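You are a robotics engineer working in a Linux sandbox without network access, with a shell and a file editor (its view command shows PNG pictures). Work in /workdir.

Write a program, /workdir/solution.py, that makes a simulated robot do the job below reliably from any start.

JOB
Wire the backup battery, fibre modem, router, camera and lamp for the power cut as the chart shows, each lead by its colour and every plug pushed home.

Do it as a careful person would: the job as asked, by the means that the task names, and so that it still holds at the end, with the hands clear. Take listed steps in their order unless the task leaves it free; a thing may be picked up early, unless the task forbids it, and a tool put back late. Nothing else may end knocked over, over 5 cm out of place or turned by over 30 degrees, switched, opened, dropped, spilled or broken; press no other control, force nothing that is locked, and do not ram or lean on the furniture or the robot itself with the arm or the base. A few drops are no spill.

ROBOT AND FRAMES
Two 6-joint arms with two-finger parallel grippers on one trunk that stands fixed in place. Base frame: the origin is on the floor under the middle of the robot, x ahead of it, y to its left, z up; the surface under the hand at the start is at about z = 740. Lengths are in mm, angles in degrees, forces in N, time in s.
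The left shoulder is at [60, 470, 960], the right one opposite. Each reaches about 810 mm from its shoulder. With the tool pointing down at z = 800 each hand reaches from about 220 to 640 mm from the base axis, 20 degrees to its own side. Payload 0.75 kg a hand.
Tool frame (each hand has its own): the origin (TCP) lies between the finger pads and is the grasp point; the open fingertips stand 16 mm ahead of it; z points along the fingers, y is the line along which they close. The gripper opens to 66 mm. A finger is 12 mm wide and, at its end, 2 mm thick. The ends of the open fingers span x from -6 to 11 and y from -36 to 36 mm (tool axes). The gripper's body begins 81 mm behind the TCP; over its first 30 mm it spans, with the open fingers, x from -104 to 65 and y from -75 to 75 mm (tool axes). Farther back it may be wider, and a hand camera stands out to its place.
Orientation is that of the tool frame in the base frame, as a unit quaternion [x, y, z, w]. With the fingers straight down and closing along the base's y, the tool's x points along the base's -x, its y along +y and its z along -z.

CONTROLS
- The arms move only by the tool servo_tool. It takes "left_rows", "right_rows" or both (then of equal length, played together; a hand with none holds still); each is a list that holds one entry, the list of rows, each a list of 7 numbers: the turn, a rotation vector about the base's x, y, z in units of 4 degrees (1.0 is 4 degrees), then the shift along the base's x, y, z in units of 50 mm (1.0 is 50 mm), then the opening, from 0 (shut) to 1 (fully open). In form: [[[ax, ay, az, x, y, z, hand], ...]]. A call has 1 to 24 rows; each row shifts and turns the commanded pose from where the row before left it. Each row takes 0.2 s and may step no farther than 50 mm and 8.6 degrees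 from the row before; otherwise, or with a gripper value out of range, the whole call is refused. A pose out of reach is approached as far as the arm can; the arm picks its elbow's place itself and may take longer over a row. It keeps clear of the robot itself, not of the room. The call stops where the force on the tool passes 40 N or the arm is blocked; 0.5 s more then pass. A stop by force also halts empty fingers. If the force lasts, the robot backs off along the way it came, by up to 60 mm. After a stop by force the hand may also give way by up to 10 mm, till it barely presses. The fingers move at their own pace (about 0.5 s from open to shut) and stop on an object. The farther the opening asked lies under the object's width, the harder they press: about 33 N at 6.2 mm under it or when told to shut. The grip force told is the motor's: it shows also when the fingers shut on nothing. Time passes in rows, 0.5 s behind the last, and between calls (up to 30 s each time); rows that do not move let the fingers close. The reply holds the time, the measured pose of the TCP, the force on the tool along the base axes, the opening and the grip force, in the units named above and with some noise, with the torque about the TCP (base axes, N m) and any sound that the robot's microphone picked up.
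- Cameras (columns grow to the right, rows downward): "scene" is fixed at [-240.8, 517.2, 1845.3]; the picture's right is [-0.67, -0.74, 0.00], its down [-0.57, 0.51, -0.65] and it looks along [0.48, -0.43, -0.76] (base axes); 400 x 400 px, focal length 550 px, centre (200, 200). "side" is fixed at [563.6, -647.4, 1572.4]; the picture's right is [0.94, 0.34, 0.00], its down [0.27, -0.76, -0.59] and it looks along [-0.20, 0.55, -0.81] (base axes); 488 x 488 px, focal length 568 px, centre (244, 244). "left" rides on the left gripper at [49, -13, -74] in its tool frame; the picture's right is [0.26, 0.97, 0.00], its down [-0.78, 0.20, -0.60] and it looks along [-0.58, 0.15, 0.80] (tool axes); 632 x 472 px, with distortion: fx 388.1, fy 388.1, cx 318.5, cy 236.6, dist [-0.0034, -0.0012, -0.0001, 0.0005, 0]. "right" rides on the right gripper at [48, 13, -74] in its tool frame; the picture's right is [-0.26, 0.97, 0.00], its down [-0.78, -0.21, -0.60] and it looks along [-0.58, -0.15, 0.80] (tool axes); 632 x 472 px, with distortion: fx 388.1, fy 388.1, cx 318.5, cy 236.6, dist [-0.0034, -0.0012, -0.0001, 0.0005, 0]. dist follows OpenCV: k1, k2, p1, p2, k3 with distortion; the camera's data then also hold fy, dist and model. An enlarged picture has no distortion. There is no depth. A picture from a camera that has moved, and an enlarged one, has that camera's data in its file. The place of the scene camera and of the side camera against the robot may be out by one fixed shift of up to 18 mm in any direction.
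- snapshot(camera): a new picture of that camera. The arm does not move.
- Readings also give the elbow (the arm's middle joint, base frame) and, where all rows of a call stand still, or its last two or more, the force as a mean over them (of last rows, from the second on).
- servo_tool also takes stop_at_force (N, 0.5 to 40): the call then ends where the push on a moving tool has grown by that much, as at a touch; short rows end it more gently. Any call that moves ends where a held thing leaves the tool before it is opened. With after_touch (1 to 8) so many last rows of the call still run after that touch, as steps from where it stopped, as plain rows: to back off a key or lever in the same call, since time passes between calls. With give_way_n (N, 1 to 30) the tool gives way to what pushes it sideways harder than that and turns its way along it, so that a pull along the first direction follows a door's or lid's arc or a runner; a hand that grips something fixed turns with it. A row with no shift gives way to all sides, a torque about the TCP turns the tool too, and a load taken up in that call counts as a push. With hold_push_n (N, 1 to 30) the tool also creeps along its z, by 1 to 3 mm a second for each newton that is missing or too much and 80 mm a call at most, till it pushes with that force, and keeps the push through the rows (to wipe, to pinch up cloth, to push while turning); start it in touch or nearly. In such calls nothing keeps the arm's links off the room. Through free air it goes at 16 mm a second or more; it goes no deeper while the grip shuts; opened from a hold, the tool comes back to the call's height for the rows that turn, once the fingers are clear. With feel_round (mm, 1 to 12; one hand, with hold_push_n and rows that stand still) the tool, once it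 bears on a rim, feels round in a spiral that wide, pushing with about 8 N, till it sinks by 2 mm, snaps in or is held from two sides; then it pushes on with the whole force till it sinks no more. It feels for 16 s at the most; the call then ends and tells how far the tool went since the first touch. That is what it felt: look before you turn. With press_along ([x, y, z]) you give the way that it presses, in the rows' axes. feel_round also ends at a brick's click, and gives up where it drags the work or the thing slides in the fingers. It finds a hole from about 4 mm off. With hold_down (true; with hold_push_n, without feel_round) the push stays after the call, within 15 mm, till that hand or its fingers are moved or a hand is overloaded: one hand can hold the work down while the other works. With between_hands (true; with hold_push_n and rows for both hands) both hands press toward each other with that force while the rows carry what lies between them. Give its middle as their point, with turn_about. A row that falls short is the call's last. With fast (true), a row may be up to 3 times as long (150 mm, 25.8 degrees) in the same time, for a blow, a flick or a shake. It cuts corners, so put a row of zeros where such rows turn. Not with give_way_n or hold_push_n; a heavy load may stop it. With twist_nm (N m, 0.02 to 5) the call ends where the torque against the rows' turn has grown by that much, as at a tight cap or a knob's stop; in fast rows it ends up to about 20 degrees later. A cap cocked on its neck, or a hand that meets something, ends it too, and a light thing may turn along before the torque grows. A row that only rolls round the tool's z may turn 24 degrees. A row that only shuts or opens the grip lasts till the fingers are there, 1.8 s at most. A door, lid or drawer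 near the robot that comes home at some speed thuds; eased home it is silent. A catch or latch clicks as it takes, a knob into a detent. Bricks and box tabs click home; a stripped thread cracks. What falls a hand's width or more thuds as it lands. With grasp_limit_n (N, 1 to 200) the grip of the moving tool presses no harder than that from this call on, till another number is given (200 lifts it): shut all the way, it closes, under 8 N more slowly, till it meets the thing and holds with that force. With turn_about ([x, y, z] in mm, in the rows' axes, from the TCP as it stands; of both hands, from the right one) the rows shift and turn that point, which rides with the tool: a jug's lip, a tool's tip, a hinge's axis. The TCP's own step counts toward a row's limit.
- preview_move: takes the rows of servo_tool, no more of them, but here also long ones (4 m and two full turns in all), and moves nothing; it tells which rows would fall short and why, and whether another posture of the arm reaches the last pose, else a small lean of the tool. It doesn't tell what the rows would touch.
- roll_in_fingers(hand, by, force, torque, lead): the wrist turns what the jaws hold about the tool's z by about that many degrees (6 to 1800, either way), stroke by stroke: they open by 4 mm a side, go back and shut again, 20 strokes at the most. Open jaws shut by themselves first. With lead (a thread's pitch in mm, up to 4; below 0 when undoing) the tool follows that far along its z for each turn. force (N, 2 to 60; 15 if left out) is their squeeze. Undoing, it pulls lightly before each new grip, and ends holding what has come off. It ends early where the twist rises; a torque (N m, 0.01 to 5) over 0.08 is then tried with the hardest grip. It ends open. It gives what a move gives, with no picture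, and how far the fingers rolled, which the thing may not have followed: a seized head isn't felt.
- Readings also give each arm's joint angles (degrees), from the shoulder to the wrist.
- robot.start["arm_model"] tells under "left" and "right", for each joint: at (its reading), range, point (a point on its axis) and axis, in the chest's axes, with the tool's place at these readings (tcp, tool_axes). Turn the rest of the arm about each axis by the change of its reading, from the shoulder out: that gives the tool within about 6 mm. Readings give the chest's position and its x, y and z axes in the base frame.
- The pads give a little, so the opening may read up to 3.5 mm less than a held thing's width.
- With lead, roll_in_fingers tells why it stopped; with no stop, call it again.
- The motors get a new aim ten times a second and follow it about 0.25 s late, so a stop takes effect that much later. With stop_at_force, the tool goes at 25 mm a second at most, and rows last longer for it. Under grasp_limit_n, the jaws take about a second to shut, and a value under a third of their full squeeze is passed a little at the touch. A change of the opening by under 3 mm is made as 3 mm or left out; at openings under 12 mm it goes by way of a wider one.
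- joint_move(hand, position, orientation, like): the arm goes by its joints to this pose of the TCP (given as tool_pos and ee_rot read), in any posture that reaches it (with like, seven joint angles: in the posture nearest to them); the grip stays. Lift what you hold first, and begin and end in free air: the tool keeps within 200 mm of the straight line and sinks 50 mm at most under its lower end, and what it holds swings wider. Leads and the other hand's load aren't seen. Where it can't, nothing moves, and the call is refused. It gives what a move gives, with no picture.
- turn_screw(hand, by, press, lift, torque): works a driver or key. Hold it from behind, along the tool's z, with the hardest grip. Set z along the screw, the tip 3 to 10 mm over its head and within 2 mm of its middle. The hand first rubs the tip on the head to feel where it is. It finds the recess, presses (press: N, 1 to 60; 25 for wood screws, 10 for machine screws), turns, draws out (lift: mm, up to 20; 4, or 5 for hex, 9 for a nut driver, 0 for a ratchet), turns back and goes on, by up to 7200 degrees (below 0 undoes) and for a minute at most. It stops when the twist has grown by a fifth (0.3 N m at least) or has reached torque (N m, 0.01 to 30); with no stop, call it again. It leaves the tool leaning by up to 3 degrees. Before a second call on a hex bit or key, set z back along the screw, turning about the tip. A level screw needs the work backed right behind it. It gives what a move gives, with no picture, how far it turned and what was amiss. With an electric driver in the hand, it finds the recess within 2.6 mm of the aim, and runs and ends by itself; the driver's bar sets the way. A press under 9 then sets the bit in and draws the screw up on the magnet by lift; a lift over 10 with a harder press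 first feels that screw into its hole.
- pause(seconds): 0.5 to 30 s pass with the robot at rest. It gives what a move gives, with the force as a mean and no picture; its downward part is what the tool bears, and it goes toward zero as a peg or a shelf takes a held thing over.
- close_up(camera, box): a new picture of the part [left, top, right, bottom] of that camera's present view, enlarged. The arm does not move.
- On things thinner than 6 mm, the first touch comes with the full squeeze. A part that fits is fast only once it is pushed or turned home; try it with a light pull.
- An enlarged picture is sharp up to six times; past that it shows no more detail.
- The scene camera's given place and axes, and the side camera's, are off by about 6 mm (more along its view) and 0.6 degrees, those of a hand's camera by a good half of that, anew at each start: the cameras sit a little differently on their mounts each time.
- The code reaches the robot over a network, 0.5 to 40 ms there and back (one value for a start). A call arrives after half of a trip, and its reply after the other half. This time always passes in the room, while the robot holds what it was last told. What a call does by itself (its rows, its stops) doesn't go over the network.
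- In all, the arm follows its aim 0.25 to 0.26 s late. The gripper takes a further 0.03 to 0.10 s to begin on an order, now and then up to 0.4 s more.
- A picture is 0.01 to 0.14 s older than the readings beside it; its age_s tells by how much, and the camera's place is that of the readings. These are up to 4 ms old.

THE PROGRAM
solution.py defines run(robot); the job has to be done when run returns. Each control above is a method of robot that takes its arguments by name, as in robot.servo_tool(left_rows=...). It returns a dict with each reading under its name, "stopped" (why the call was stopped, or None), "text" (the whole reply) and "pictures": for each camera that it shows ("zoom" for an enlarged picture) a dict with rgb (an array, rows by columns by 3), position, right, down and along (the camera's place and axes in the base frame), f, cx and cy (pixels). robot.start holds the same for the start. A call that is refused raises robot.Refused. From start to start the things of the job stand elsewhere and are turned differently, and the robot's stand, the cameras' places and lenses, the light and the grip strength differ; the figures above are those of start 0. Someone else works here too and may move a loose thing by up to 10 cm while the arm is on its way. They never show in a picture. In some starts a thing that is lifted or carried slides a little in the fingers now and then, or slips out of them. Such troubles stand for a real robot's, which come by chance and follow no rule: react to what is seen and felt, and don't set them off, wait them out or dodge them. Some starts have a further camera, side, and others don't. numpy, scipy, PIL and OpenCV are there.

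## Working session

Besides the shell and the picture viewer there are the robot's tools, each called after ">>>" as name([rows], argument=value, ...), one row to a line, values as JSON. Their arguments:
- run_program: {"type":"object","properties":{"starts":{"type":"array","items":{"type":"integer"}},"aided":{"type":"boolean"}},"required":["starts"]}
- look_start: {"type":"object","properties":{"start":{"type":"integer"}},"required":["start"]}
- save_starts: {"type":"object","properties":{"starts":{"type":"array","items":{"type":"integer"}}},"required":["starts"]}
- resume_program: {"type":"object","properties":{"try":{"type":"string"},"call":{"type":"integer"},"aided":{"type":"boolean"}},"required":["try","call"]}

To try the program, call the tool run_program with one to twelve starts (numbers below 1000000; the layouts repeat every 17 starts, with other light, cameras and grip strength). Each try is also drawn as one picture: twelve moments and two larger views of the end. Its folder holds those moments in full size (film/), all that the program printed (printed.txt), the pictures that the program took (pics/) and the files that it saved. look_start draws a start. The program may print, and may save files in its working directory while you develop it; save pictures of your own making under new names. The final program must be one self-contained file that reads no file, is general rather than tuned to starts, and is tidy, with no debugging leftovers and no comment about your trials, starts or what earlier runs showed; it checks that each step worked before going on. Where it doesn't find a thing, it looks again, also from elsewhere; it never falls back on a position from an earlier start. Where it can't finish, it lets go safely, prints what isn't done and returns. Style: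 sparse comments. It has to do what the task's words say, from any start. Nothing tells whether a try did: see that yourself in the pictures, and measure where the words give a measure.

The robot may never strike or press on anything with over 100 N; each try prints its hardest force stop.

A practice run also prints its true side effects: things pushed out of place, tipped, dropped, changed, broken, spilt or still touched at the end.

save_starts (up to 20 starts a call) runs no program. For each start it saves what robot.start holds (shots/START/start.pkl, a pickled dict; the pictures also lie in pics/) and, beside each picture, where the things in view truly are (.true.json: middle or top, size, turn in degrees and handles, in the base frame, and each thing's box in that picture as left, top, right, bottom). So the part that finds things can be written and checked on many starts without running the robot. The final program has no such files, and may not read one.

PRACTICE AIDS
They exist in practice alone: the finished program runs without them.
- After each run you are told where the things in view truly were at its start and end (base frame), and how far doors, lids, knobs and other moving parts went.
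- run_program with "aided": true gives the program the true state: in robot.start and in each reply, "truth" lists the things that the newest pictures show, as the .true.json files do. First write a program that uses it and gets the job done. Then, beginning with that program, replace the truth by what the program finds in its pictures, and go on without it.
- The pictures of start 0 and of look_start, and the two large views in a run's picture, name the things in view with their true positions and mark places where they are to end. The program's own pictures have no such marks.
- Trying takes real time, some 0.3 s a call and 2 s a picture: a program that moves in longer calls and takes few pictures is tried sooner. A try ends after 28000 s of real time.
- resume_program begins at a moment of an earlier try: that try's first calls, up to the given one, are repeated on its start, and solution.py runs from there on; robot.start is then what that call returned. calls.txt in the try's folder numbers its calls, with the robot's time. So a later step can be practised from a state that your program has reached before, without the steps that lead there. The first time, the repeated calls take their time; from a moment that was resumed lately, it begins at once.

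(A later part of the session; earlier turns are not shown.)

```bash
cd /workdir && cat gp.py mp.py lg.py | head -70; timeout 200 python3 lg.py 033_start57 270-470 | cut -c1-200 | head -120
```

```text
import sys,pickle,cv2,numpy as np
# gp.py run cols scale calls...   montage of the pictures of these calls (or a range a-b)
run,cols,sc=sys.argv[1],int(sys.argv[2]),float(sys.argv[3])
L=pickle.load(open(f'runs/{run}/log.pkl','rb')); want=set()
for a in sys.argv[4:]:
    lo,hi=(a.split('-')*2)[:2]; want|=set(range(int(lo),int(hi)+1))
ims=[]
for n,name,kw,r in L['record']:
    if n in want and r.get('pictures'):
        for k,p in r['pictures'].items():
            im=cv2.imdecode(p['png'],1)[::-1,::-1,::-1]; im=(255*(im/255.)**.75).astype('u1')
            im=cv2.resize(im,(int(632*sc),int(472*sc)),interpolation=cv2.INTER_AREA); cv2.putText(im,f'{n} {kw["camera"]}',(4,14),0,.5,(0,255,255)); ims.append(im)
while len(ims)%cols: ims.append(ims[0]*0)
cv2.imwrite('v/a.png',np.vstack([np.hstack(ims[i:i+cols]) for i in range(0,len(ims),cols)]))
import sys,glob,cv2,numpy as np
# mp.py cols scale run:i,j,k ... maps by index (negative allowed) or by call (c123)
cols,sc=int(sys.argv[1]),float(sys.argv[2]); ims=[]
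for a in sys.argv[3:]:
    run,idx=a.split(':'); fs=sorted(glob.glob(f'runs/{run}/map*.png'))
    for i in idx.split(','):
        f=[f for f in fs if int(f[-8:-4])<=int(i[1:])][-1] if i[0]=='c' else fs[int(i)]
        im=cv2.resize(cv2.imread(f)[:250,40:-40],None,fx=sc,fy=sc,interpolation=cv2.INTER_AREA); cv2.putText(im,run.split('start')[1]+':'+f[-8:-4],(3,im.shape[0]-5),0,.45,(255,255,255)); ims.append(cv2.copyMakeBorder(im,0,2,0,2,0))
while len(ims)%cols: ims.append(ims[0]*0)
cv2.imwrite('v/a.png',np.vstack([np.hstack(ims[i:i+cols]) for i in range(0,len(ims),cols)]))
import sys,pickle,numpy as np
np.set_printoptions(precision=1,suppress=True,linewidth=200)
# lg.py run a-b : command vs measured joints
L=pickle.load(open(f'runs/{sys.argv[1]}/log.pkl','rb')); a,b=map(int,sys.argv[2].split('-'))
R={n:(name,kw,r) for n,name,kw,r in L['record']}
for _,n,side,c,q,sag,F,w in L['log']:
    if a<=n<=b:
        name,kw,r=R[n]; rows=len(kw[side+'_rows'][0])
        extra=[l for l in r['text'].split('\n') if not l.startswith(('left_','right_','chest','clock','stops so far'))]
        print(n,side[0],rows,'q',np.degrees(q).round().astype(int),'c-q',np.degrees(c-q),'sag',np.degrees(sag) if '-s' in sys.argv else '','p',np.round(r[side+'_tool_pos']).astype(int),'F',F.round().astype(int),w,(' '.join(extra))[:int(sys.argv[3]) if len(sys.argv)>3 else 150])
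271 r 11 q [ 27 -15 122   0  71  28] c-q [ 0.9 -0.5  0.2 -0.7 -0.4  1.1] sag  p [ 305 -347  980] F [ 1 -1 -4] 65.9 right joints allow a turn about the tool's z of: [140.0, -200.0]
272 l 5 q [ 31   9 111  10  76  27] c-q [ 0.3  1.1 -0.8 -0.2  0.  -0.1] sag  p [310 280 908] F [-7  4  0] 65.9 left joints allow a turn about the tool's z of: [200.0, -140.0]
274 l 9 q [46 23 89 14 81 43] c-q [ 0.3  1.3 -1.5  0.1  0.4 -0.1] sag  p [310 146 911] F [-6  7 -1] 65.9 left joints allow a turn about the tool's z of: [210.0, -130.0]
276 l 9 q [56 46 50 16 94 56] c-q [ 0.2  0.9 -1.9  0.3  0.9  0.1] sag  p [308   8 908] F [-8 12 -2] 65.9 left joints allow a turn about the tool's z of: [230.0, -120.0]
278 l 22 q [ 26 -15 119   0  74  25] c-q [ 0.6  0.6  0.3 -0.7 -0.9  0.8] sag  p [309 348 993] F [ 4 -5  2] 65.9 left joints allow a turn about the tool's z of: [200.0, -150.0]
279 r 22 q [50 55 46  1 89  3] c-q [ 0.7  0.1 -0.7 -1.1  0.   0.3] sag  p [405 -54 831] F [-10 -13  -1] 65.9 right joints allow a turn about the tool's z of: [170.0, -170.0]
281 r 11 q [ 55  53  60 -17  57  14] c-q [ 0.6 -0.2 -0.6 -1.8  0.4  1.7] sag  p [441 -18 788] F [4 4 0] 28.9 right joints allow a turn about the tool's z of: [160.0, -190.0]
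283 r 3 q [ 54  51  65 -20  52  16] c-q [ 0.1 -1.  -0.6 -1.7  0.3  1.5] sag  p [446 -23 787] F [ 8 12 -5] 28.9 right joints allow a turn about the tool's z of: [160.0, -190.0]
284 r 2 q [ 54  51  65 -20  51  16] c-q [ 0.3  0.1 -1.1 -1.7  0.7  1.5] sag  p [450 -22 788] F [-1 -2  1] 28.9 right joints allow a turn about the tool's z of: [160.0, -190.0]
285 r 2 q [ 54  51  65 -20  49  16] c-q [ 0.3  0.7 -0.8 -1.6  0.8  1.4] sag  p [452 -21 786] F [1 1 3] 28.9 right joints allow a turn about the tool's z of: [150.0, -190.0]
286 r 2 q [ 54  51  67 -21  48  17] c-q [ 0.5  0.6 -0.9 -1.8  0.8  1.6] sag  p [450 -24 778] F [1 1 4] 28.9 right joints allow a turn about the tool's z of: [150.0, -190.0]
287 r 2 q [ 54  52  67 -21  48  17] c-q [ 0.5  0.5 -1.  -1.7  0.6  1.6] sag  p [449 -25 772] F [-3 -4  3] 28.9 right joints allow a turn about the tool's z of: [150.0, -190.0]
288 r 2 q [ 54  52  66 -21  48  17] c-q [ 0.4  0.6 -1.2 -1.8  0.6  1.5] sag  p [449 -24 768] F [ -7 -10   2] 28.9 right joints allow a turn about the tool's z of: [150.0, -190.0]
289 r 2 q [ 54  53  66 -21  48  17] c-q [ 0.3  0.6 -1.3 -1.6  0.6  1.3] sag  p [450 -23 767] F [-7 -8  2] 28.9 right joints allow a turn about the tool's z of: [150.0, -190.0]
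290 r 3 q [ 54  53  65 -21  48  17] c-q [ 0.2  0.6 -1.2 -1.5  0.6  1.3] sag  p [450 -22 768] F [-4 -5  3] 0.0 right joints allow a turn about the tool's z of: [150.0, -190.0]
291 r 3 q [ 54  53  65 -21  48  17] c-q [ 0.2  0.5 -1.2 -1.5  0.6  1.4] sag  p [450 -22 767] F [-6 -8  3] 14.1 right joints allow a turn about the tool's z of: [150.0, -190.0]
292 r 4 q [ 55  47  69 -20  50  18] c-q [ 0.8 -0.9 -0.7 -1.6  0.8  1.4] sag  p [438 -23 803] F [ 8 11 -3] 14.1 right joints allow a turn about the tool's z of: [150.0, -190.0]
293 r 14 q [58 44 52  7 86 59] c-q [ 0.4 -1.1 -0.3  0.4  0.9  0.2] sag  p [325   2 901] F [ 9 14 -1] 65.9 right joints allow a turn about the tool's z of: [110.0, -230.0]
295 r 9 q [43 29 79 14 85 42] c-q [-0.  -0.5 -0.8 -0.1  1.1 -0.7] sag  p [ 352 -134  915] F [ 8  8 -1] 65.9 right joints allow a turn about the tool's z of: [130.0, -210.0]
297 r 9 q [ 29  15 100  10  80  26] c-q [ 0.1 -0.4  0.2 -0.4  0.  -0.1] sag  p [ 357 -270  918] F [ 6  4 -2] 65.9 right joints allow a turn about the tool's z of: [150.0, -200.0]
299 r 7 q [ 10   7 112   4  78   9] c-q [ 0.1 -0.3  0.6 -1.  -0.5 -0.1] sag  p [ 354 -405  914] F [ 8  2 -1] 65.9 right joints allow a turn about the tool's z of: [160.0, -180.0]
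301 r 9 q [ 26 -15 121   0  71  27] c-q [ 0.8 -0.6  1.2 -0.6 -0.6  0.7] sag  p [ 310 -348  982] F [6 2 2] 65.9 right joints allow a turn about the tool's z of: [140.0, -200.0]
302 l 9 q [ 19  11 108   6  78  17] c-q [ 0.3  1.5 -1.4 -0.6  0.2  0.5] sag  p [355 345 907] F [-8  2  0] 65.9 left joints allow a turn about the tool's z of: [190.0, -150.0]
304 l 9 q [36 22 91 11 82 33] c-q [ 0.6  1.1 -1.2 -0.   0.2  0.3] sag  p [357 210 910] F [-7  6  0] 65.9 left joints allow a turn about the tool's z of: [200.0, -140.0]
306 l 9 q [48 40 61 14 91 47] c-q [ 0.4  0.6 -1.5 -0.1  0.7  0.2] sag  p [353  72 908] F [-9 11 -1] 65.9 left joints allow a turn about the tool's z of: [220.0, -120.0]
308 l 20 q [ 26 -15 120   0  73  25] c-q [ 0.3  0.2  0.4 -0.8 -0.5  0.8] sag  p [308 347 991] F [ 6 -4  0] 65.9 left joints allow a turn about the tool's z of: [200.0, -150.0]
309 r 22 q [49 56 43  0 90 -4] c-q [ 0.6 -0.2  0.5 -1.  -0.5  0.2] sag  p [418 -56 834] F [-4 -4  2] 65.9 right joints allow a turn about the tool's z of: [180.0, -170.0]
311 r 11 q [ 53  48  71 -17  51  11] c-q [ 1.  -1.1 -0.4 -2.   0.5  1.9] sag  p [435 -43 786] F [ 8 10 -4] 16.1 right joints allow a turn about the tool's z of: [160.0, -180.0]
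313 r 3 q [ 54  48  70 -19  51  12] c-q [ 0.9  0.6 -1.6 -1.8  1.   1.8] sag  p [439 -42 785] F [-5 -9  3] 16.1 right joints allow a turn about the tool's z of: [160.0, -180.0]
314 r 2 q [ 54  49  70 -19  50  12] c-q [ 0.7  0.5 -1.5 -1.6  0.8  1.6] sag  p [440 -42 775] F [-6 -8  2] 16.1 right joints allow a turn about the tool's z of: [160.0, -180.0]
315 r 2 q [ 53  50  69 -19  50  12] c-q [ 0.4  0.4 -1.2 -1.7  0.6  1.5] sag  p [441 -40 771] F [-6 -8  3] 16.1 right joints allow a turn about the tool's z of: [160.0, -180.0]
316 r 2 q [ 53  50  69 -19  49  12] c-q [ 0.3  0.5 -1.  -1.7  0.7  1.4] sag  p [443 -40 769] F [-3 -1  2] 16.1 right joints allow a turn about the tool's z of: [160.0, -180.0]
317 r 2 q [ 53  50  70 -20  48  12] c-q [ 0.3  0.7 -0.9 -1.6  0.7  1.5] sag  p [445 -41 768] F [-1  0  2] 16.1 right joints allow a turn about the tool's z of: [160.0, -180.0]
318 r 2 q [ 53  51  70 -20  48  12] c-q [ 0.4  0.7 -0.7 -1.7  0.6  1.7] sag  p [446 -42 765] F [1 2 3] 16.1 right joints allow a turn about the tool's z of: [160.0, -180.0]
319 r 2 q [ 53  51  70 -20  47  12] c-q [ 0.4  0.7 -0.7 -1.7  0.6  1.8] sag  p [445 -43 763] F [0 1 3] 16.1 right joints allow a turn about the tool's z of: [160.0, -180.0]
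320 r 3 q [ 53  51  70 -20  47  12] c-q [ 0.4  0.7 -0.7 -1.7  0.8  1.8] sag  p [445 -43 762] F [-1  0  4] 2.7 right joints allow a turn about the tool's z of: [160.0, -180.0]
321 r 7 q [ 54  44  71 -18  53  10] c-q [ 1.  -1.3 -0.9 -1.8  0.7  1.7] sag  p [437 -42 816] F [ 0 -1 -6] 2.7 right joints allow a turn about the tool's z of: [160.0, -180.0]
322 r 9 q [58 20 92  0 35  2] c-q [ 1.  -1.3 -0.  -2.6 -0.1  2.5] sag  p [346  -9 935] F [ 6  9 -2] 2.7 right joints allow a turn about the tool's z of: [170.0, -170.0]
323 r 10 q [ 54   3  95  23  28 -27] c-q [ 0.7 -1.9  0.6 -3.5 -1.7  3.2] sag  p [ 344  -19 1105] F [ 0  2 -4] 2.7 right joints allow a turn about the tool's z of: [200.0, -150.0]
324 r 8 q [ 49  -1  83  40  36 -41] c-q [ 0.5 -2.5  1.3 -2.3 -1.6  1.6] sag  p [ 347  -26 1240] F [-1  0 -4] 2.7 right joints allow a turn about the tool's z of: [210.0, -130.0]
325 r 24 q [-24 -32 116  75  87 -80] c-q [-0.9 -1.3  0.7 -0.2 -0.4 -1. ] sag  p [ 324 -376 1226] F [-3  4 -5] 2.7 right joints allow a turn about the tool's z of: [250.0, -90.0]
326 r 11 q [-55 -19 107  78 113 -89] c-q [-1.1 -0.5  0.8 -0.8 -0.5 -2.2] sag  p [ 314 -518 1230] F [-2  5 -4] 2.7 right joints allow a turn about the tool's z of: [260.0, -80.0]
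328 r 6 q [ -48  -12  112   72  117 -107] c-q [-0.5 -0.5  1.2 -1.1 -0.8 -2. ] sag  p [ 315 -499 1173] F [ 0 -1  3] 2.7 right joints allow a turn about the tool's z of: [280.0, -60.0]
329 r 11 q [ -17  -16  115   61   99 -105] c-q [-0.4 -1.   1.1 -0.3 -1.2 -1.4] sag  p [ 327 -373 1129] F [-6  1 -3] 2.7 right joints allow a turn about the tool's z of: [280.0, -70.0]
330 r 12 q [ 14 -15 122  53  67 -94] c-q [ 0.5 -0.5  1.7 -0.3 -2.3 -0.8] sag  p [ 328 -254 1047] F [ 1 -1  1] 2.7 right joints allow a turn about the tool's z of: [270.0, -80.0]
331 r 12 q [ 37   3 118  37  42 -76] c-q [ 1.  -0.2  0.2 -1.3 -2.2  1.1] sag  p [ 333 -159  936] F [-4 -4  0] 2.7 right joints allow a turn about the tool's z of: [250.0, -100.0]
332 r 13 q [ 59  24 107 -11  30 -24] c-q [ 1.   0.6 -0.4 -4.3 -0.8  4.7] sag  p [318 -74 824] F [-4 -7  3] 2.7 right joints allow a turn about the tool's z of: [200.0, -150.0]
333 r 4 q [ 59  30 106 -15  25 -19] c-q [ 0.5  0.8 -0.4 -5.2 -0.8  6. ] sag  p [323 -74 783] F [-3 -4  4] 2.7 right joints allow a turn about the tool's z of: [190.0, -150.0]
334 r 2 q [ 59  32 106 -15  24 -19] c-q [ 0.6  0.7 -0.5 -5.5 -0.7  6.2] sag  p [326 -75 773] F [-4 -5  4] 2.7 right joints allow a turn about the tool's z of: [190.0, -150.0]
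335 r 2 q [ 59  33 105 -15  24 -19] c-q [ 0.5  0.7 -0.5 -5.6 -0.7  6.2] sag  p [327 -74 768] F [-4 -5  4] 2.7 right joints allow a turn about the tool's z of: [190.0, -150.0]
336 r 2 q [ 58  33 105 -16  23 -19] c-q [ 0.6  0.8 -0.5 -5.7 -0.7  6.4] sag  p [329 -73 766] F [-4 -6  5] 2.7 right joints allow a turn about the tool's z of: [190.0, -150.0]
337 r 2 q [ 58  34 105 -16  23 -19] c-q [ 0.7  0.8 -0.4 -5.7 -0.7  6.4] sag  p [330 -73 763] F [-3 -6  4] 2.7 right joints allow a turn about the tool's z of: [190.0, -160.0]
338 r 3 q [ 58  34 105 -16  23 -18] c-q [ 0.7  0.7 -0.4 -5.7 -0.6  6.1] sag  p [330 -73 762] F [-2 -6  4] 16.5 right joints allow a turn about the tool's z of: [190.0, -160.0]
339 r 4 q [ 59  28 107 -14  27 -20] c-q [ 1.4 -0.6  0.6 -5.3 -0.8  5.6] sag  p [323 -82 797] F [ 4  6 -4] 16.5 right joints allow a turn about the tool's z of: [190.0, -150.0]
340 r 20 q [53 34 71 10 85 57] c-q [-0.2  0.3 -0.5  0.4  0.2  0. ] sag  p [316 -70 906] F [-7 -9  0] 65.9 right joints allow a turn about the tool's z of: [110.0, -230.0]
342 r 9 q [ 40  15 101  14  77  37] c-q [ 0.1 -0.4 -0.   0.   0.2 -0.2] sag  p [ 308 -200  914] F [ 7  6 -1] 65.9 right joints allow a turn about the tool's z of: [130.0, -210.0]
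344 r 9 q [ 23   3 117   9  76  21] c-q [ 0.  -0.   0.5 -0.9 -0.5 -0.2] sag  p [ 309 -334  917] F [ 7  4 -1] 65.9 right joints allow a turn about the tool's z of: [150.0, -190.0]
346 r 7 q [ -2  -1 123   0  76  -1] c-q [ 0.8  0.1  0.5 -1.  -0.8  0.9] sag  p [ 309 -477  913] F [7 0 0] 65.9 right joints allow a turn about the tool's z of: [170.0, -170.0]
348 r 11 q [ 27 -15 122   0  71  28] c-q [ 0.9  0.1 -0.3 -0.8 -0.5  1.1] sag  p [ 307 -345  981] F [ 1 -1 -3] 65.9 right joints allow a turn about the tool's z of: [140.0, -200.0]
349 l 6 q [ 31   9 111  10  76  28] c-q [ 0.6  1.5 -1.3 -0.4  0.2  0.2] sag  p [309 282 910] F [-6  4 -1] 65.9 left joints allow a turn about the tool's z of: [200.0, -140.0]
351 l 9 q [46 23 89 14 81 42] c-q [ 0.4  1.1 -1.4 -0.1  0.4  0. ] sag  p [310 144 910] F [-6  7  0] 65.9 left joints allow a turn about the tool's z of: [210.0, -130.0]
353 l 9 q [56 45 51 16 94 56] c-q [ 0.1  1.2 -2.4  0.4  1.1 -0. ] sag  p [307   9 909] F [-7 11 -1] 65.9 left joints allow a turn about the tool's z of: [230.0, -120.0]
355 l 22 q [ 26 -15 119   0  74  25] c-q [ 0.3  0.4  0.5 -0.7 -0.9  0.7] sag  p [311 346 994] F [ 7 -4  2] 65.9 left joints allow a turn about the tool's z of: [200.0, -150.0]
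356 r 23 q [ 60  48  66  -7  83 -21] c-q [ 0.9  0.3  0.6 -1.4 -0.9  1.2] sag  p [318 -68 805] F [2 1 3] 65.9 right joints allow a turn about the tool's z of: [190.0, -150.0]
358 r 15 q [ 37  52  74  43  74 -58] c-q [ 0.1 -0.4  0.  -0.8 -1.  -0.3] sag  p [361 -79 773] F [-8 -6  3] 11.6 right joints allow a turn about the tool's z of: [230.0, -110.0]
360 r 3 q [ 38  52  75  43  73 -59] c-q [ 0.7 -0.5  0.8 -0.7 -1.6 -0.2] sag  p [358 -76 770] F [2 0 2] 11.6 right joints allow a turn about the tool's z of: [230.0, -110.0]
361 r 2 q [ 38  53  75  44  72 -60] c-q [ 0.8 -0.6  0.7 -0.7 -1.7 -0.1] sag  p [355 -74 765] F [-1 -2  3] 11.6 right joints allow a turn about the tool's z of: [230.0, -110.0]
362 r 2 q [ 38  53  75  44  72 -59] c-q [ 0.7 -0.3  0.4 -0.8 -1.6 -0. ] sag  p [352 -70 763] F [ 0 -1  3] 11.6 right joints allow a turn about the tool's z of: [230.0, -110.0]
363 r 2 q [ 39  53  75  44  71 -60] c-q [ 0.8 -0.1  0.4 -0.7 -1.5 -0.1] sag  p [351 -69 760] F [2 0 2] 11.6 right joints allow a turn about the tool's z of: [230.0, -110.0]
364 r 2 q [ 39  53  75  44  71 -60] c-q [ 0.8 -0.2  0.4 -0.7 -1.6 -0. ] sag  p [349 -68 757] F [1 1 3] 11.6 right joints allow a turn about the tool's z of: [230.0, -110.0]
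365 r 2 q [ 39  53  75  44  71 -60] c-q [ 1.  -0.2  0.5 -0.7 -1.7 -0.1] sag  p [349 -68 757] F [ 2 -2  5] 11.6 right joints allow a turn about the tool's z of: [230.0, -110.0]
366 r 2 q [ 39  54  75  44  71 -60] c-q [ 1.2 -0.1  0.6 -0.6 -2.  -0.1] sag  p [349 -68 756] F [ 4 -1  5] 11.2 right joints allow a turn about the tool's z of: [230.0, -110.0]
367 r 3 q [ 39  53  76  45  71 -60] c-q [ 1.2  0.1  0.3 -1.2 -1.8  0. ] sag  p [348 -66 758] F [ 0 -2  7] 2.5 right joints allow a turn about the tool's z of: [230.0, -110.0]
368 r 3 q [ 39  53  76  45  71 -60] c-q [ 1.1  0.1  0.3 -1.2 -1.8  0. ] sag  p [348 -66 758] F [ 0 -3  8] 15.6 right joints allow a turn about the tool's z of: [230.0, -110.0]
369 r 4 q [ 36  52  74  43  75 -58] c-q [ 0.3 -1.8 -0.1 -0.8 -1.3  0.2] sag  p [370 -83 782] F [ 0  0 -5] 16.3 right joints allow a turn about the tool's z of: [230.0, -110.0]
370 r 24 q [58 43 53  8 84 58] c-q [ 0.1  0.2 -0.9  0.   0.7 -0. ] sag  p [322   8 906] F [ -8 -12  -2] 65.7 right joints allow a turn about the tool's z of: [110.0, -230.0]
372 r 9 q [43 29 78 14 85 42] c-q [-0.3 -0.9 -0.1  0.1  1.  -1. ] sag  p [ 353 -134  912] F [ 8  7 -1] 65.7 right joints allow a turn about the tool's z of: [130.0, -210.0]
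374 r 9 q [ 29  15 100  10  80  26] c-q [-0.1 -0.5  0.4 -0.8 -0.1 -0.5] sag  p [ 354 -270  918] F [ 7  4 -2] 65.7 right joints allow a turn about the tool's z of: [140.0, -200.0]
376 r 7 q [  9   7 112   4  78   9] c-q [ 0.1 -0.   0.  -1.1 -0.3 -0.1] sag  p [ 352 -409  913] F [8 2 0] 65.7 right joints allow a turn about the tool's z of: [160.0, -180.0]
378 r 9 q [ 27 -15 121   0  72  27] c-q [ 0.5 -0.   0.7 -0.7 -0.7  0.6] sag  p [ 308 -347  984] F [7 3 2] 65.7 right joints allow a turn about the tool's z of: [140.0, -200.0]
379 l 8 q [ 19  11 108   6  79  18] c-q [-0.   1.2 -1.  -0.5 -0.  -0.3] sag  p [355 346 908] F [-7  1  0] 65.9 left joints allow a turn about the tool's z of: [190.0, -150.0]
381 l 9 q [36 21 92 11 82 33] c-q [ 0.3  1.2 -1.6 -0.   0.4  0.1] sag  p [355 211 910] F [-6  6  0] 65.9 left joints allow a turn about the tool's z of: [200.0, -140.0]
383 l 9 q [48 39 61 14 92 47] c-q [ 0.2  1.3 -2.2  0.1  0.7  0. ] sag  p [353  74 911] F [-8 10 -2] 65.9 left joints allow a turn about the tool's z of: [220.0, -120.0]
385 l 20 q [ 26 -14 119   0  73  25] c-q [ 0.2  0.1  0.7 -0.8 -0.7  0.7] sag  p [312 345 992] F [ 7 -4  1] 65.9 left joints allow a turn about the tool's z of: [200.0, -150.0]
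386 r 23 q [ 60  49  65  -7  84 -21] c-q [ 0.6 -0.3  1.6 -1.5 -1.3  0.9] sag  p [320 -64 804] F [0 0 2] 65.7 right joints allow a turn about the tool's z of: [190.0, -150.0]
388 r 18 q [63 44 53 16 89 65] c-q [ 0.3 -1.3 -0.   0.7  0.4 -0.4] sag  p [248  25 905] F [ 8 15  0] 65.7 right joints allow a turn about the tool's z of: [110.0, -240.0]
390 r 10 q [55 19 93 17 77 51] c-q [-0.4 -0.5  0.   0.3  0.2 -0.9] sag  p [ 245 -107  919] F [ 5  8 -1] 65.7 right joints allow a turn about the tool's z of: [120.0, -220.0]
392 r 9 q [ 41   2 118  14  72  36] c-q [-0.1  0.1  0.  -0.2  0.1 -0.4] sag  p [ 249 -245  915] F [ 5  4 -2] 65.7 right joints allow a turn about the tool's z of: [130.0, -210.0]
394 r 9 q [ 19  -9 131   7  75  17] c-q [ 0.2  0.4  0.7 -0.8 -0.8  0.1] sag  p [ 250 -380  916] F [ 6  4 -1] 65.7 right joints allow a turn about the tool's z of: [150.0, -190.0]
396 r 4 q [ 10  -8 136 -10  73  18] c-q [-0.5  1.5  0.4 -1.2 -0.9  0.6] sag  p [ 247 -470  897] F [0 1 4] 65.7 right joints allow a turn about the tool's z of: [150.0, -190.0]
398 r 7 q [ 26 -15 121   0  71  28] c-q [ 0.4  0.3 -0.1 -0.5 -0.8  0.4] sag  p [ 310 -349  982] F [ 1 -1 -4] 65.7 right joints allow a turn about the tool's z of: [140.0, -200.0]
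399 l 8 q [ 43   5 116  13  73  38] c-q [ 0.6  1.6 -1.3  0.  -0.   0.4] sag  p [249 238 910] F [-4  4  0] 65.9 left joints allow a turn about the tool's z of: [210.0, -130.0]
401 l 9 q [56 22 90 16 78 52] c-q [ 0.   1.4 -2.   0.3  1.  -0.4] sag  p [246  97 908] F [-4  8 -1] 65.9 left joints allow a turn about the tool's z of: [220.0, -120.0]
403 l 17 q [ 26 -15 119   0  74  25] c-q [ 0.3  0.5  0.3 -0.7 -0.7  0.3] sag  p [309 347 990] F [ 7 -4  2] 65.9 left joints allow a turn about the tool's z of: [200.0, -150.0]
404 r 23 q [ 60  49  66  -5  83 -16] c-q [ 0.6  0.4 -0.3 -1.4  0.2  0.7] sag  p [317 -68 799] F [0 2 3] 65.7 right joints allow a turn about the tool's z of: [190.0, -160.0]
406 r 17 q [63 51 40  7 91 64] c-q [ 0.1  0.7 -1.9  0.6  1.2  0.2] sag  p [297  43 900] F [ -6 -14  -1] 65.7 right joints allow a turn about the tool's z of: [110.0, -240.0]
408 r 10 q [48 32 73 15 86 47] c-q [-0.1 -1.1  0.   0.3  0.5 -0.7] sag  p [330 -93 913] F [ 8 10 -1] 65.7 right joints allow a turn about the tool's z of: [120.0, -220.0]
410 r 9 q [ 35  14 101  12  79  33] c-q [-0.1 -0.1  0.  -0.5 -0.  -0.6] sag  p [ 327 -229  919] F [ 7  5 -1] 65.7 right joints allow a turn about the tool's z of: [140.0, -200.0]
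412 r 9 q [ 17   5 115   6  77  15] c-q [ 0.2 -0.3  0.7 -0.9 -0.6  0.3] sag  p [ 331 -366  914] F [ 8  2 -1] 65.7 right joints allow a turn about the tool's z of: [160.0, -190.0]
414 r 7 q [ -4  -7 130   2  64  10] c-q [-0.2  0.2  0.7 -0.9 -0.8  0.1] sag  p [ 310 -482  903] F [ 7  0 -1] 65.7 right joints allow a turn about the tool's z of: [160.0, -180.0]
416 r 7 q [ 26 -15 121   0  71  27] c-q [ 0.9  0.1  0.1 -0.7 -0.5  0.8] sag  p [ 310 -350  981] F [ 1 -1 -4] 65.7 right joints allow a turn about the tool's z of: [140.0, -200.0]
417 l 9 q [ 33  15 103  10  78  30] c-q [ 0.7  1.1 -1.1 -0.2  0.1  0.4] sag  p [331 251 907] F [-6  5  0] 65.9 left joints allow a turn about the tool's z of: [200.0, -140.0]
419 l 9 q [47 30 78 14 85 45] c-q [-0.1  0.8 -1.1 -0.   0.2 -0.3] sag  p [326 111 911] F [-8  8 -2] 65.9 left joints allow a turn about the tool's z of: [220.0, -130.0]
421 l 16 q [ 26 -15 120   0  73  25] c-q [ 0.1  0.2  0.4 -0.7 -0.7  0.4] sag  p [308 348 988] F [ 6 -4  3] 65.9 left joints allow a turn about the tool's z of: [200.0, -150.0]
422 r 9 q [ -6  14 127   9  55  17] c-q [ 0.1  1.8 -0.7 -0.6 -0.1  0.2] sag  p [ 322 -471  811] F [1 0 3] 65.7 right joints allow a turn about the tool's z of: [150.0, -190.0]
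424 r 21 q [ 16  31 113 -22  66 102] c-q [-0.2  1.3 -1.2  0.6 -0.  -0.2] sag  p [ 362 -454  779] F [-6 -2  2] 17.9 right joints allow a turn about the tool's z of: [70.0, -270.0]
426 r 3 q [ 15  31 114 -20  64 101] c-q [-0.8  1.6 -0.6  0.7 -0.2 -0.7] sag  p [ 355 -458  772] F [2 0 3] 17.9 right joints allow a turn about the tool's z of: [70.0, -270.0]
427 r 2 q [ 14  32 115 -21  63 101] c-q [-0.7  1.7 -0.8  0.6 -0.1 -0.6] sag  p [ 353 -462  767] F [2 1 4] 17.9 right joints allow a turn about the tool's z of: [70.0, -270.0]
428 r 2 q [ 14  32 115 -21  62 101] c-q [-0.7  1.6 -0.8  0.5 -0.  -0.4] sag  p [ 352 -463  762] F [1 1 3] 17.9 right joints allow a turn about the tool's z of: [70.0, -270.0]
429 r 2 q [ 14  33 115 -21  62 101] c-q [-0.7  1.6 -0.8  0.6 -0.  -0.4] sag  p [ 351 -465  759] F [1 0 2] 17.9 right joints allow a turn about the tool's z of: [70.0, -270.0]
430 r 2 q [ 14  33 115 -21  61 101] c-q [-0.9  1.7 -0.6  0.5 -0.2 -0.4] sag  p [ 350 -465  758] F [3 2 4] 17.9 right joints allow a turn about the tool's z of: [70.0, -270.0]
431 r 2 q [ 14  33 115 -21  61 102] c-q [-1.   1.9 -0.4  0.4 -0.5 -0.3] sag  p [ 350 -465  757] F [ 4  4 11] 17.3 right joints allow a turn about the tool's z of: [70.0, -270.0]
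432 r 2 q [ 14  33 116 -22  61 102] c-q [-1.2  2.1 -0.3  0.4 -0.5 -0.4] sag  p [ 350 -465  757] F [ 7  5 12] 17.1 right joints allow a turn about the tool's z of: [70.0, -270.0]
433 r 3 q [ 14  33 116 -22  60 102] c-q [-1.3  1.8 -0.7  0.8 -0.1 -0.7] sag  p [ 348 -467  754] F [1 2 7] 2.9 right joints allow a turn about the tool's z of: [70.0, -270.0]
434 r 3 q [ 14  33 116 -22  61 102] c-q [-1.3  2.  -0.9  0.6 -1.  -0.6] sag  p [ 344 -468  756] F [ 0  3 13] 15.4 right joints allow a turn about the tool's z of: [70.0, -270.0]
435 r 4 q [ 16  30 112 -20  68 101] c-q [-0.4  0.1 -1.5  1.   0.2 -1.3] sag  p [ 358 -452  785] F [ 0 -1 -5] 16.7 right joints allow a turn about the tool's z of: [70.0, -270.0]
436 r 20 q [19 27 97  5 63 17] c-q [ 0.   0.8 -1.1 -0.9  0.6  0.4] sag  p [ 449 -321  833] F [-8 -2  1] 65.9 right joints allow a turn about the tool's z of: [150.0, -190.0]
438 r 13 q [38 42 70  6 74 38] c-q [ 0.1  0.6 -0.7 -0.1  0.3 -0.5] sag  p [ 440 -143  832] F [-4 -3  2] 65.9 right joints allow a turn about the tool's z of: [130.0, -210.0]
440 r 7 q [57 36 67 16 85 56] c-q [ 0.2 -1.  -0.6  0.4  0.6  0.2] sag  p [281 -31 913] F [ 0 -1 -3] 65.9 right joints allow a turn about the tool's z of: [120.0, -230.0]
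442 r 9 q [ 46  15 101  15  76  42] c-q [ 0.1 -0.2 -0.1 -0.2  0.2 -0.1] sag  p [ 278 -172  917] F [ 5  6 -2] 65.9 right joints allow a turn about the tool's z of: [130.0, -210.0]
```

```bash
cd /workdir && timeout 200 python3 gp.py 033_start57 3 0.7 280 282 310 312 357 359 423 425 457 459 509 511
```

```text
(no output)
```

View /workdir/v/a.png

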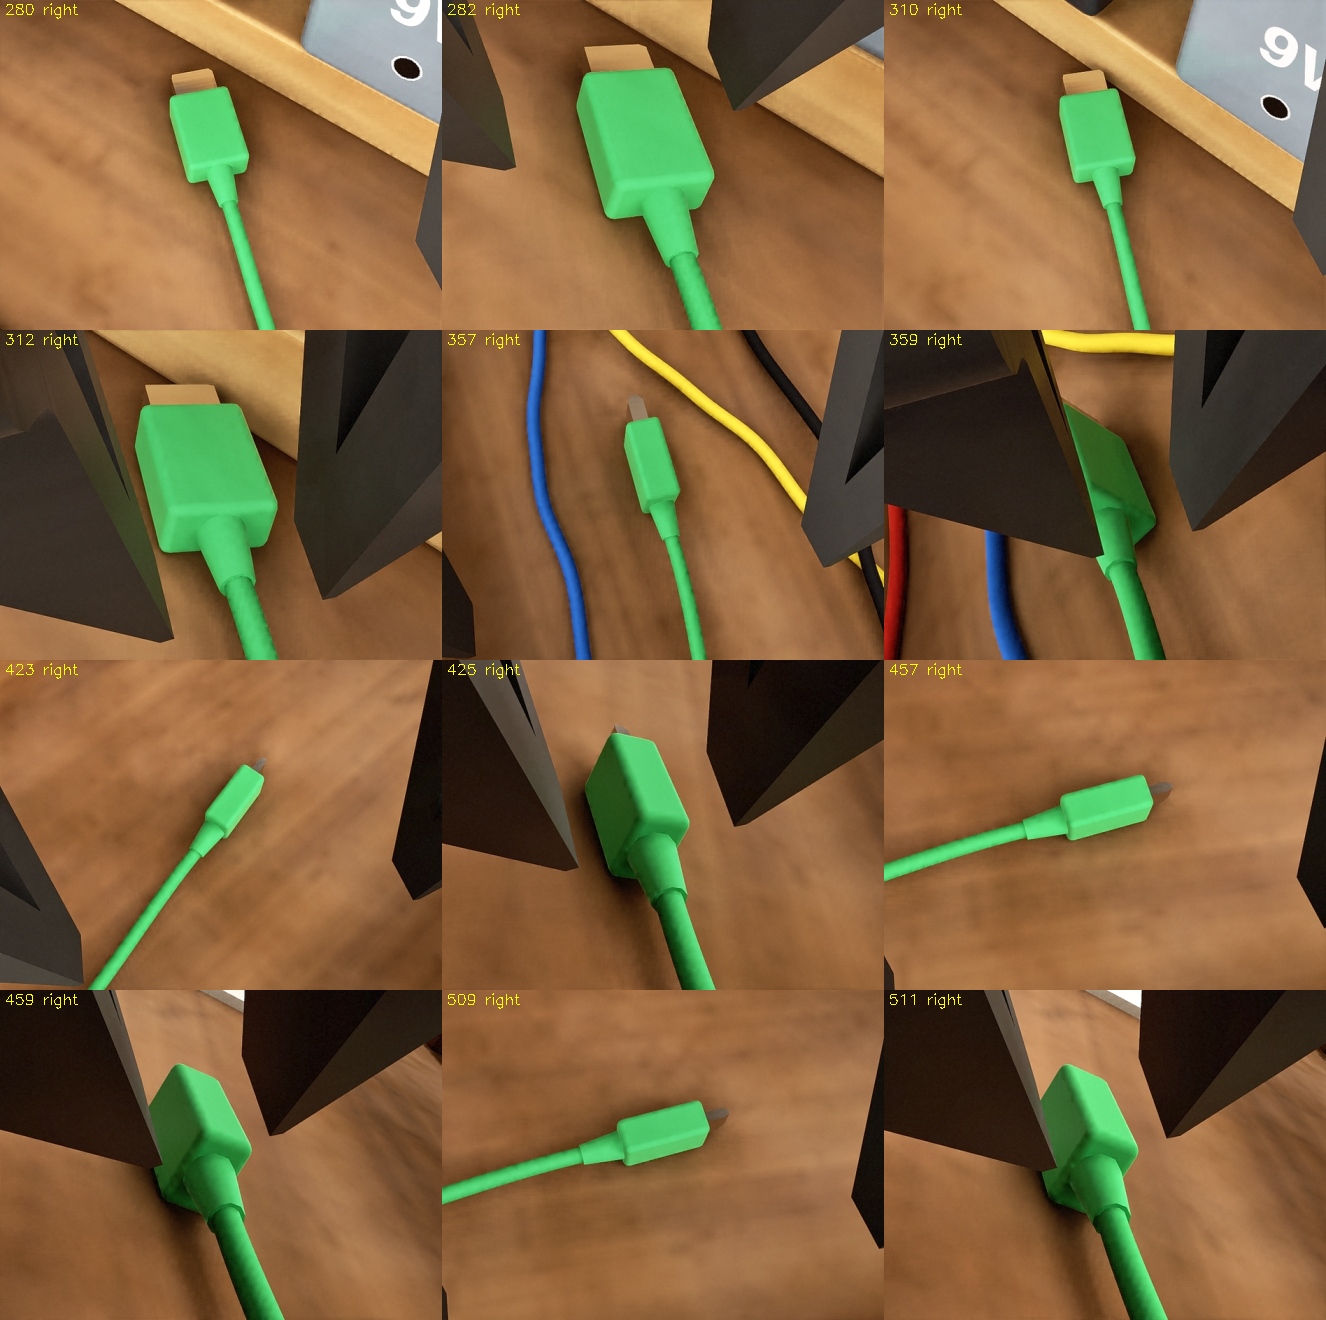

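```bash
cd /workdir && grep -n "at grasp" runs/033_start57/dbg.txt | head -8; timeout 200 python3 mp.py 2 0.85 033_start55:c400,c480,c560,c602,c648,c671,c688,c750,c797,c875,c1072,c1103,c1150,c1507 && cp v/a.png v/b.png; timeout 200 python3 gp.py 033_start55 4 0.52 603 605 619 649 672 674 751 753 798 800 876 878 1073 1075 1104 1106 1151 1153 1508 1510
```

```text
12:   at grasp [1.03 0.06 1.22] [ 0.18 -0.17 -0.2 ]
29:   at grasp [ 0.21 -0.24 -0.68] [-1.12  0.55 -0.16]
54:   at grasp [ 0.33 -2.03  0.72] [-0.42  0.26  0.38]
96:   at grasp [ 0.79  1.02 -2.87] [ 1.21 -1.01 -0.59]
105:   at grasp [-0.51 -0.36 -1.26] [ 0.8  -0.91  0.5 ]
124:   at grasp [ 0.12 -0.57 -2.73] [-0.08  0.42  0.16]
148:   at grasp [ 0.31  1.06 -4.15] [ 0.47 -0.41  0.47]
164:   at grasp [-0.61  0.53 -1.81] [0.28 0.61 0.33]
```

View /workdir/v/b.png

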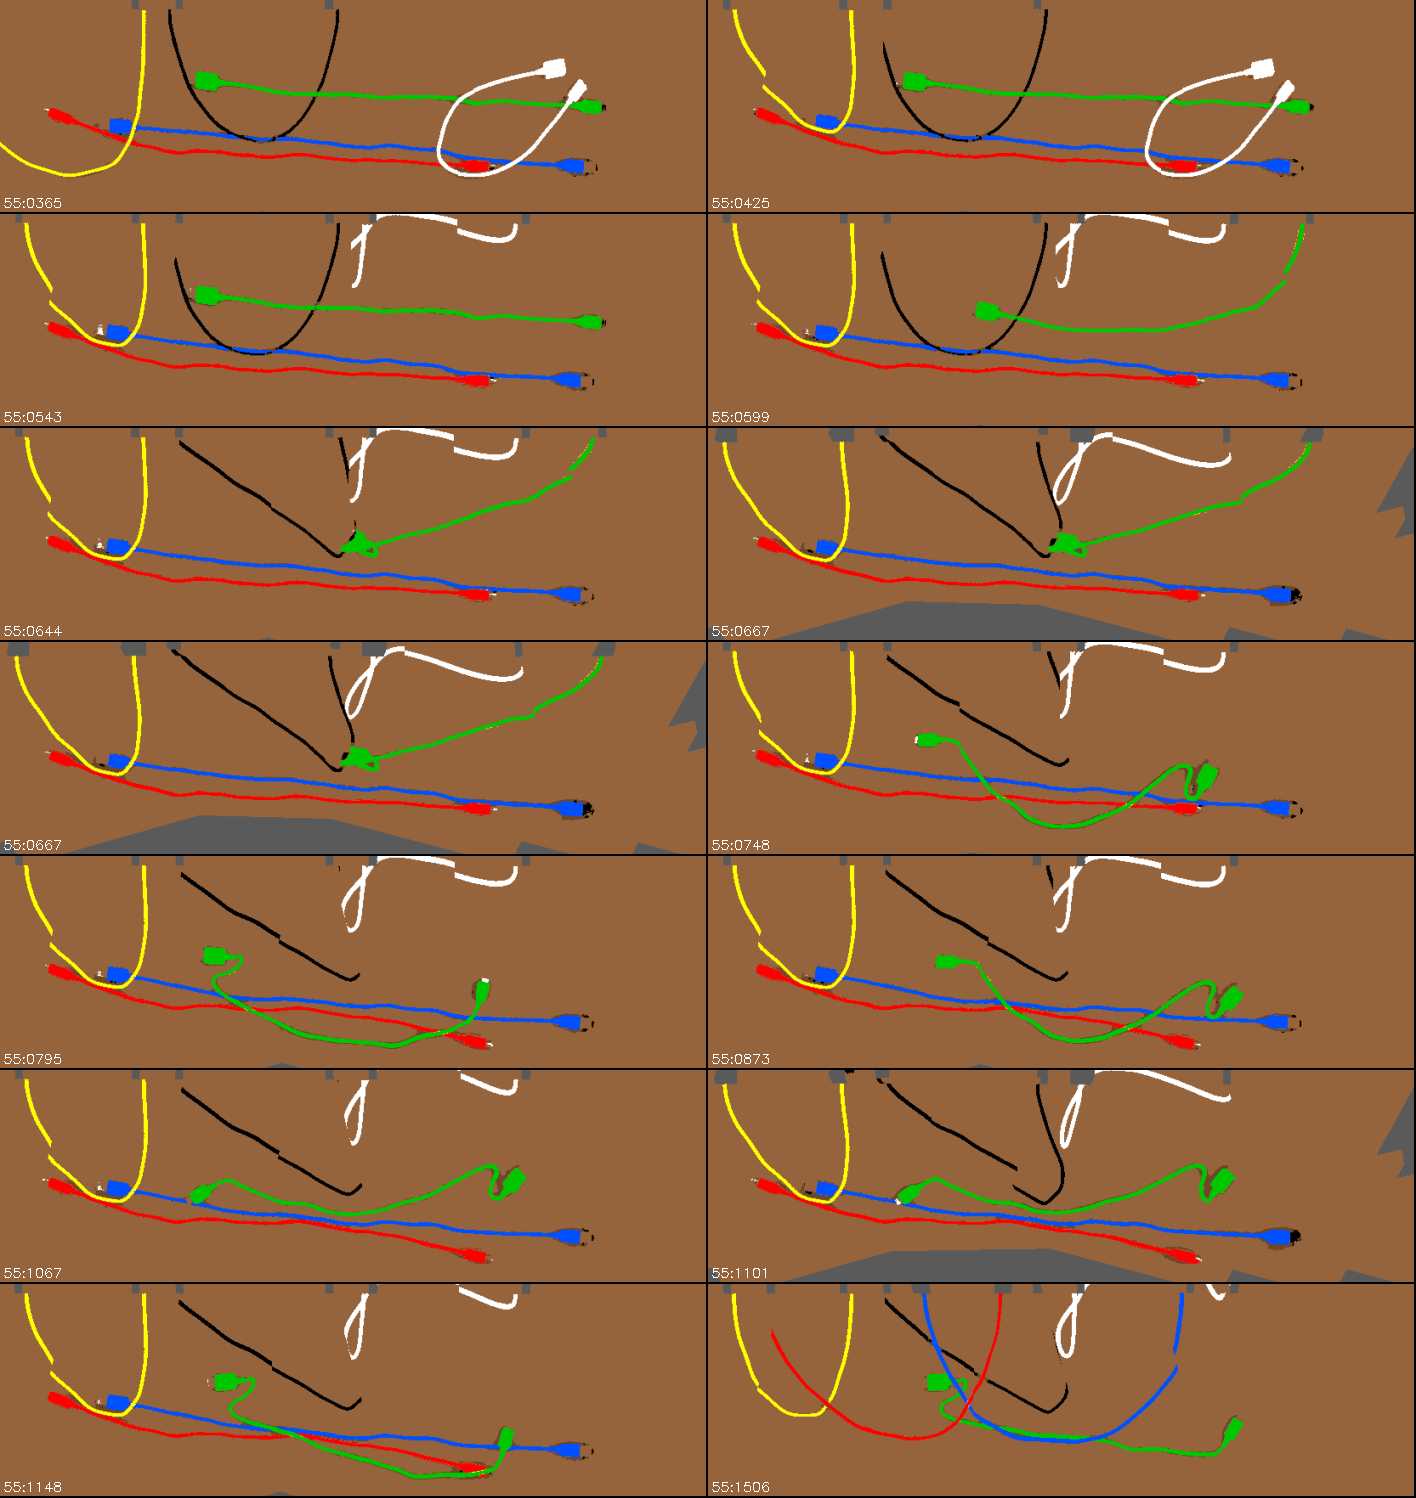

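View /workdir/v/a.png

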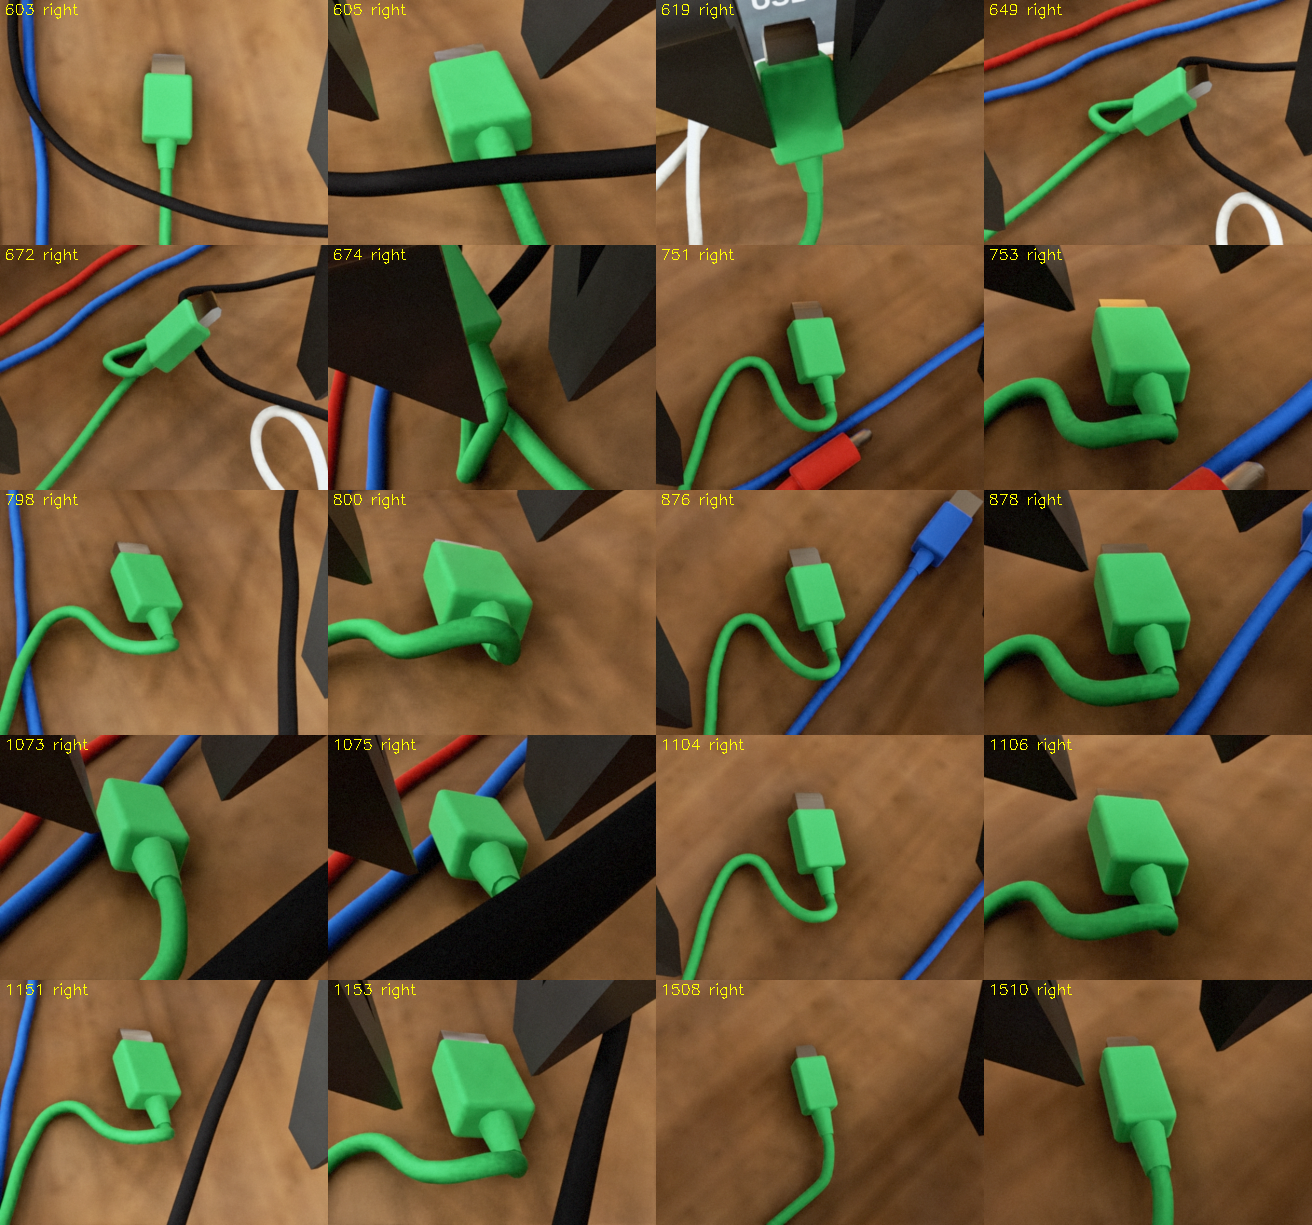

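```bash
cd /workdir && timeout 200 python3 mp.py 2 0.85 033_start61:c560,c620,c699,c763,c825,c870,c929,c958,c1074,c1103,c1768,c1885,c2026,c2087 && cp v/a.png v/b.png; timeout 200 python3 gp.py 033_start58 4 0.52 1100-1106 1125-1132 1150-1157 1218-1221 1733-1736 1769-1771; awk '/^PLAN 1100/,/TROUBLE 1106/' runs/033_start58/dbg.txt | cut -c1-190; grep -B9 -m1 "^PLAN 1100" runs/033_start58/dbg.txt | cut -c1-190
```

```text
PLAN 1100 Socket(device='BACKUP', label='USB B', y=-69, kind='usb-a', colour='green') 57 right (31, 30, -40, 0.3, 0, 3) [-160.  -40.    5.]
   ROLL -89 45
   fit 1102 v1 green usb-a 0.06 [ 0.05  0.26 -0.04 -0.55  1.4   0.39] -89
   fit 1102 v1 green usb-a 0.82 [ 1.05  1.05  0.51 -0.29  1.26 -2.51] 0
   fit 1102 v2 green usb-a 0.40 [0.7  0.22 0.28 0.04 0.78 3.69] 0
PLAN 1102 Socket(device='BACKUP', label='USB B', y=-69, kind='usb-a', colour='green') 10 right (12, 10, 0, 0.7, 0, 6) [-160. -360.    5.]
   fit 1104 v1 green usb-a 0.37 [ 0.08 -0.02 -0.14  2.2   0.59  0.03] 0
   fit 1104 v1 green usb-a 0.65 [-1.24 -0.67  0.29  8.05 -2.28 -3.25] 90
   fit 1104 v1 green usb-a 0.35 [-0.41  0.13 -0.09  9.22 -0.79 -1.07] 40
   fit 1104 v1 green usb-a 0.27 [-1.23  0.71 -1.25  0.98  0.62  0.96] -40
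   fit 1104 v2 green usb-a 0.41 [-0.18 -0.37 -1.3  -6.47 -5.15 -2.08] -82
PLAN 1104 Socket(device='BACKUP', label='USB B', y=-69, kind='usb-a', colour='green') 55 right (31, 30, -40, 0.3, 0, 3) [-160.  -40.    5.]
   ROLL -88 45
   fit 1106 v1 green usb-a 0.06 [ 0.33  0.43  0.07 -1.15  0.2  -0.18] -88
   fit 1106 v1 green usb-a 0.53 [ 0.02 -0.06  0.42  0.94  1.71  1.45] 0
   fit 1106 v1 green usb-a 0.35 [-0.85 -0.25 -0.37 -4.18  1.12  0.69] 40
   fit 1106 v1 green usb-a 0.21 [ 0.99  1.72 -0.45  6.34 -0.21 -0.86] -40
   fit 1106 v2 green usb-a 0.40 [0.26 0.41 0.78 0.18 5.19 1.91] 1
TROUBLE 1106 it is not clear how the green plug lies
  NOTE 1077 1527.2 None ['heard: snap']
   push 16 [11.01 -0.49  0.13] [-0.05 -0.33 -0.51] [-21.3   2.5   0.2] 10.5
   push 0 [10.94 -0.41  0.08] [-0.25 -0.15 -0.22] [ 0.8 -2.4  2.8] 10.5
   fit 1082 v1 black barrel 0.70 [ 0.3  -0.16 -0.16  0.07 -0.14  0.13] 0
   gap -0.2981294589343859 ROUTER 12V 0
CHECKPOINT 1097
   lead green 0 [(0.92, 'usb-a', -163.0, -388.0, -96), (0.69, 'usb-c', -172.0, 77.0, 102)]
   fit 1100 v1 green usb-a 0.41 [ 0.89 -1.07  0.08 -0.3  -0.22 -1.43] 0
   fit 1100 v1 green usb-a 0.81 [-0.04  1.65  0.13  1.26  0.27  3.3 ] 90
PLAN 1100 Socket(device='BACKUP', label='USB B', y=-69, kind='usb-a', colour='green') 57 right (31, 30, -40, 0.3, 0, 3) [-160.  -40.    5.]
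```

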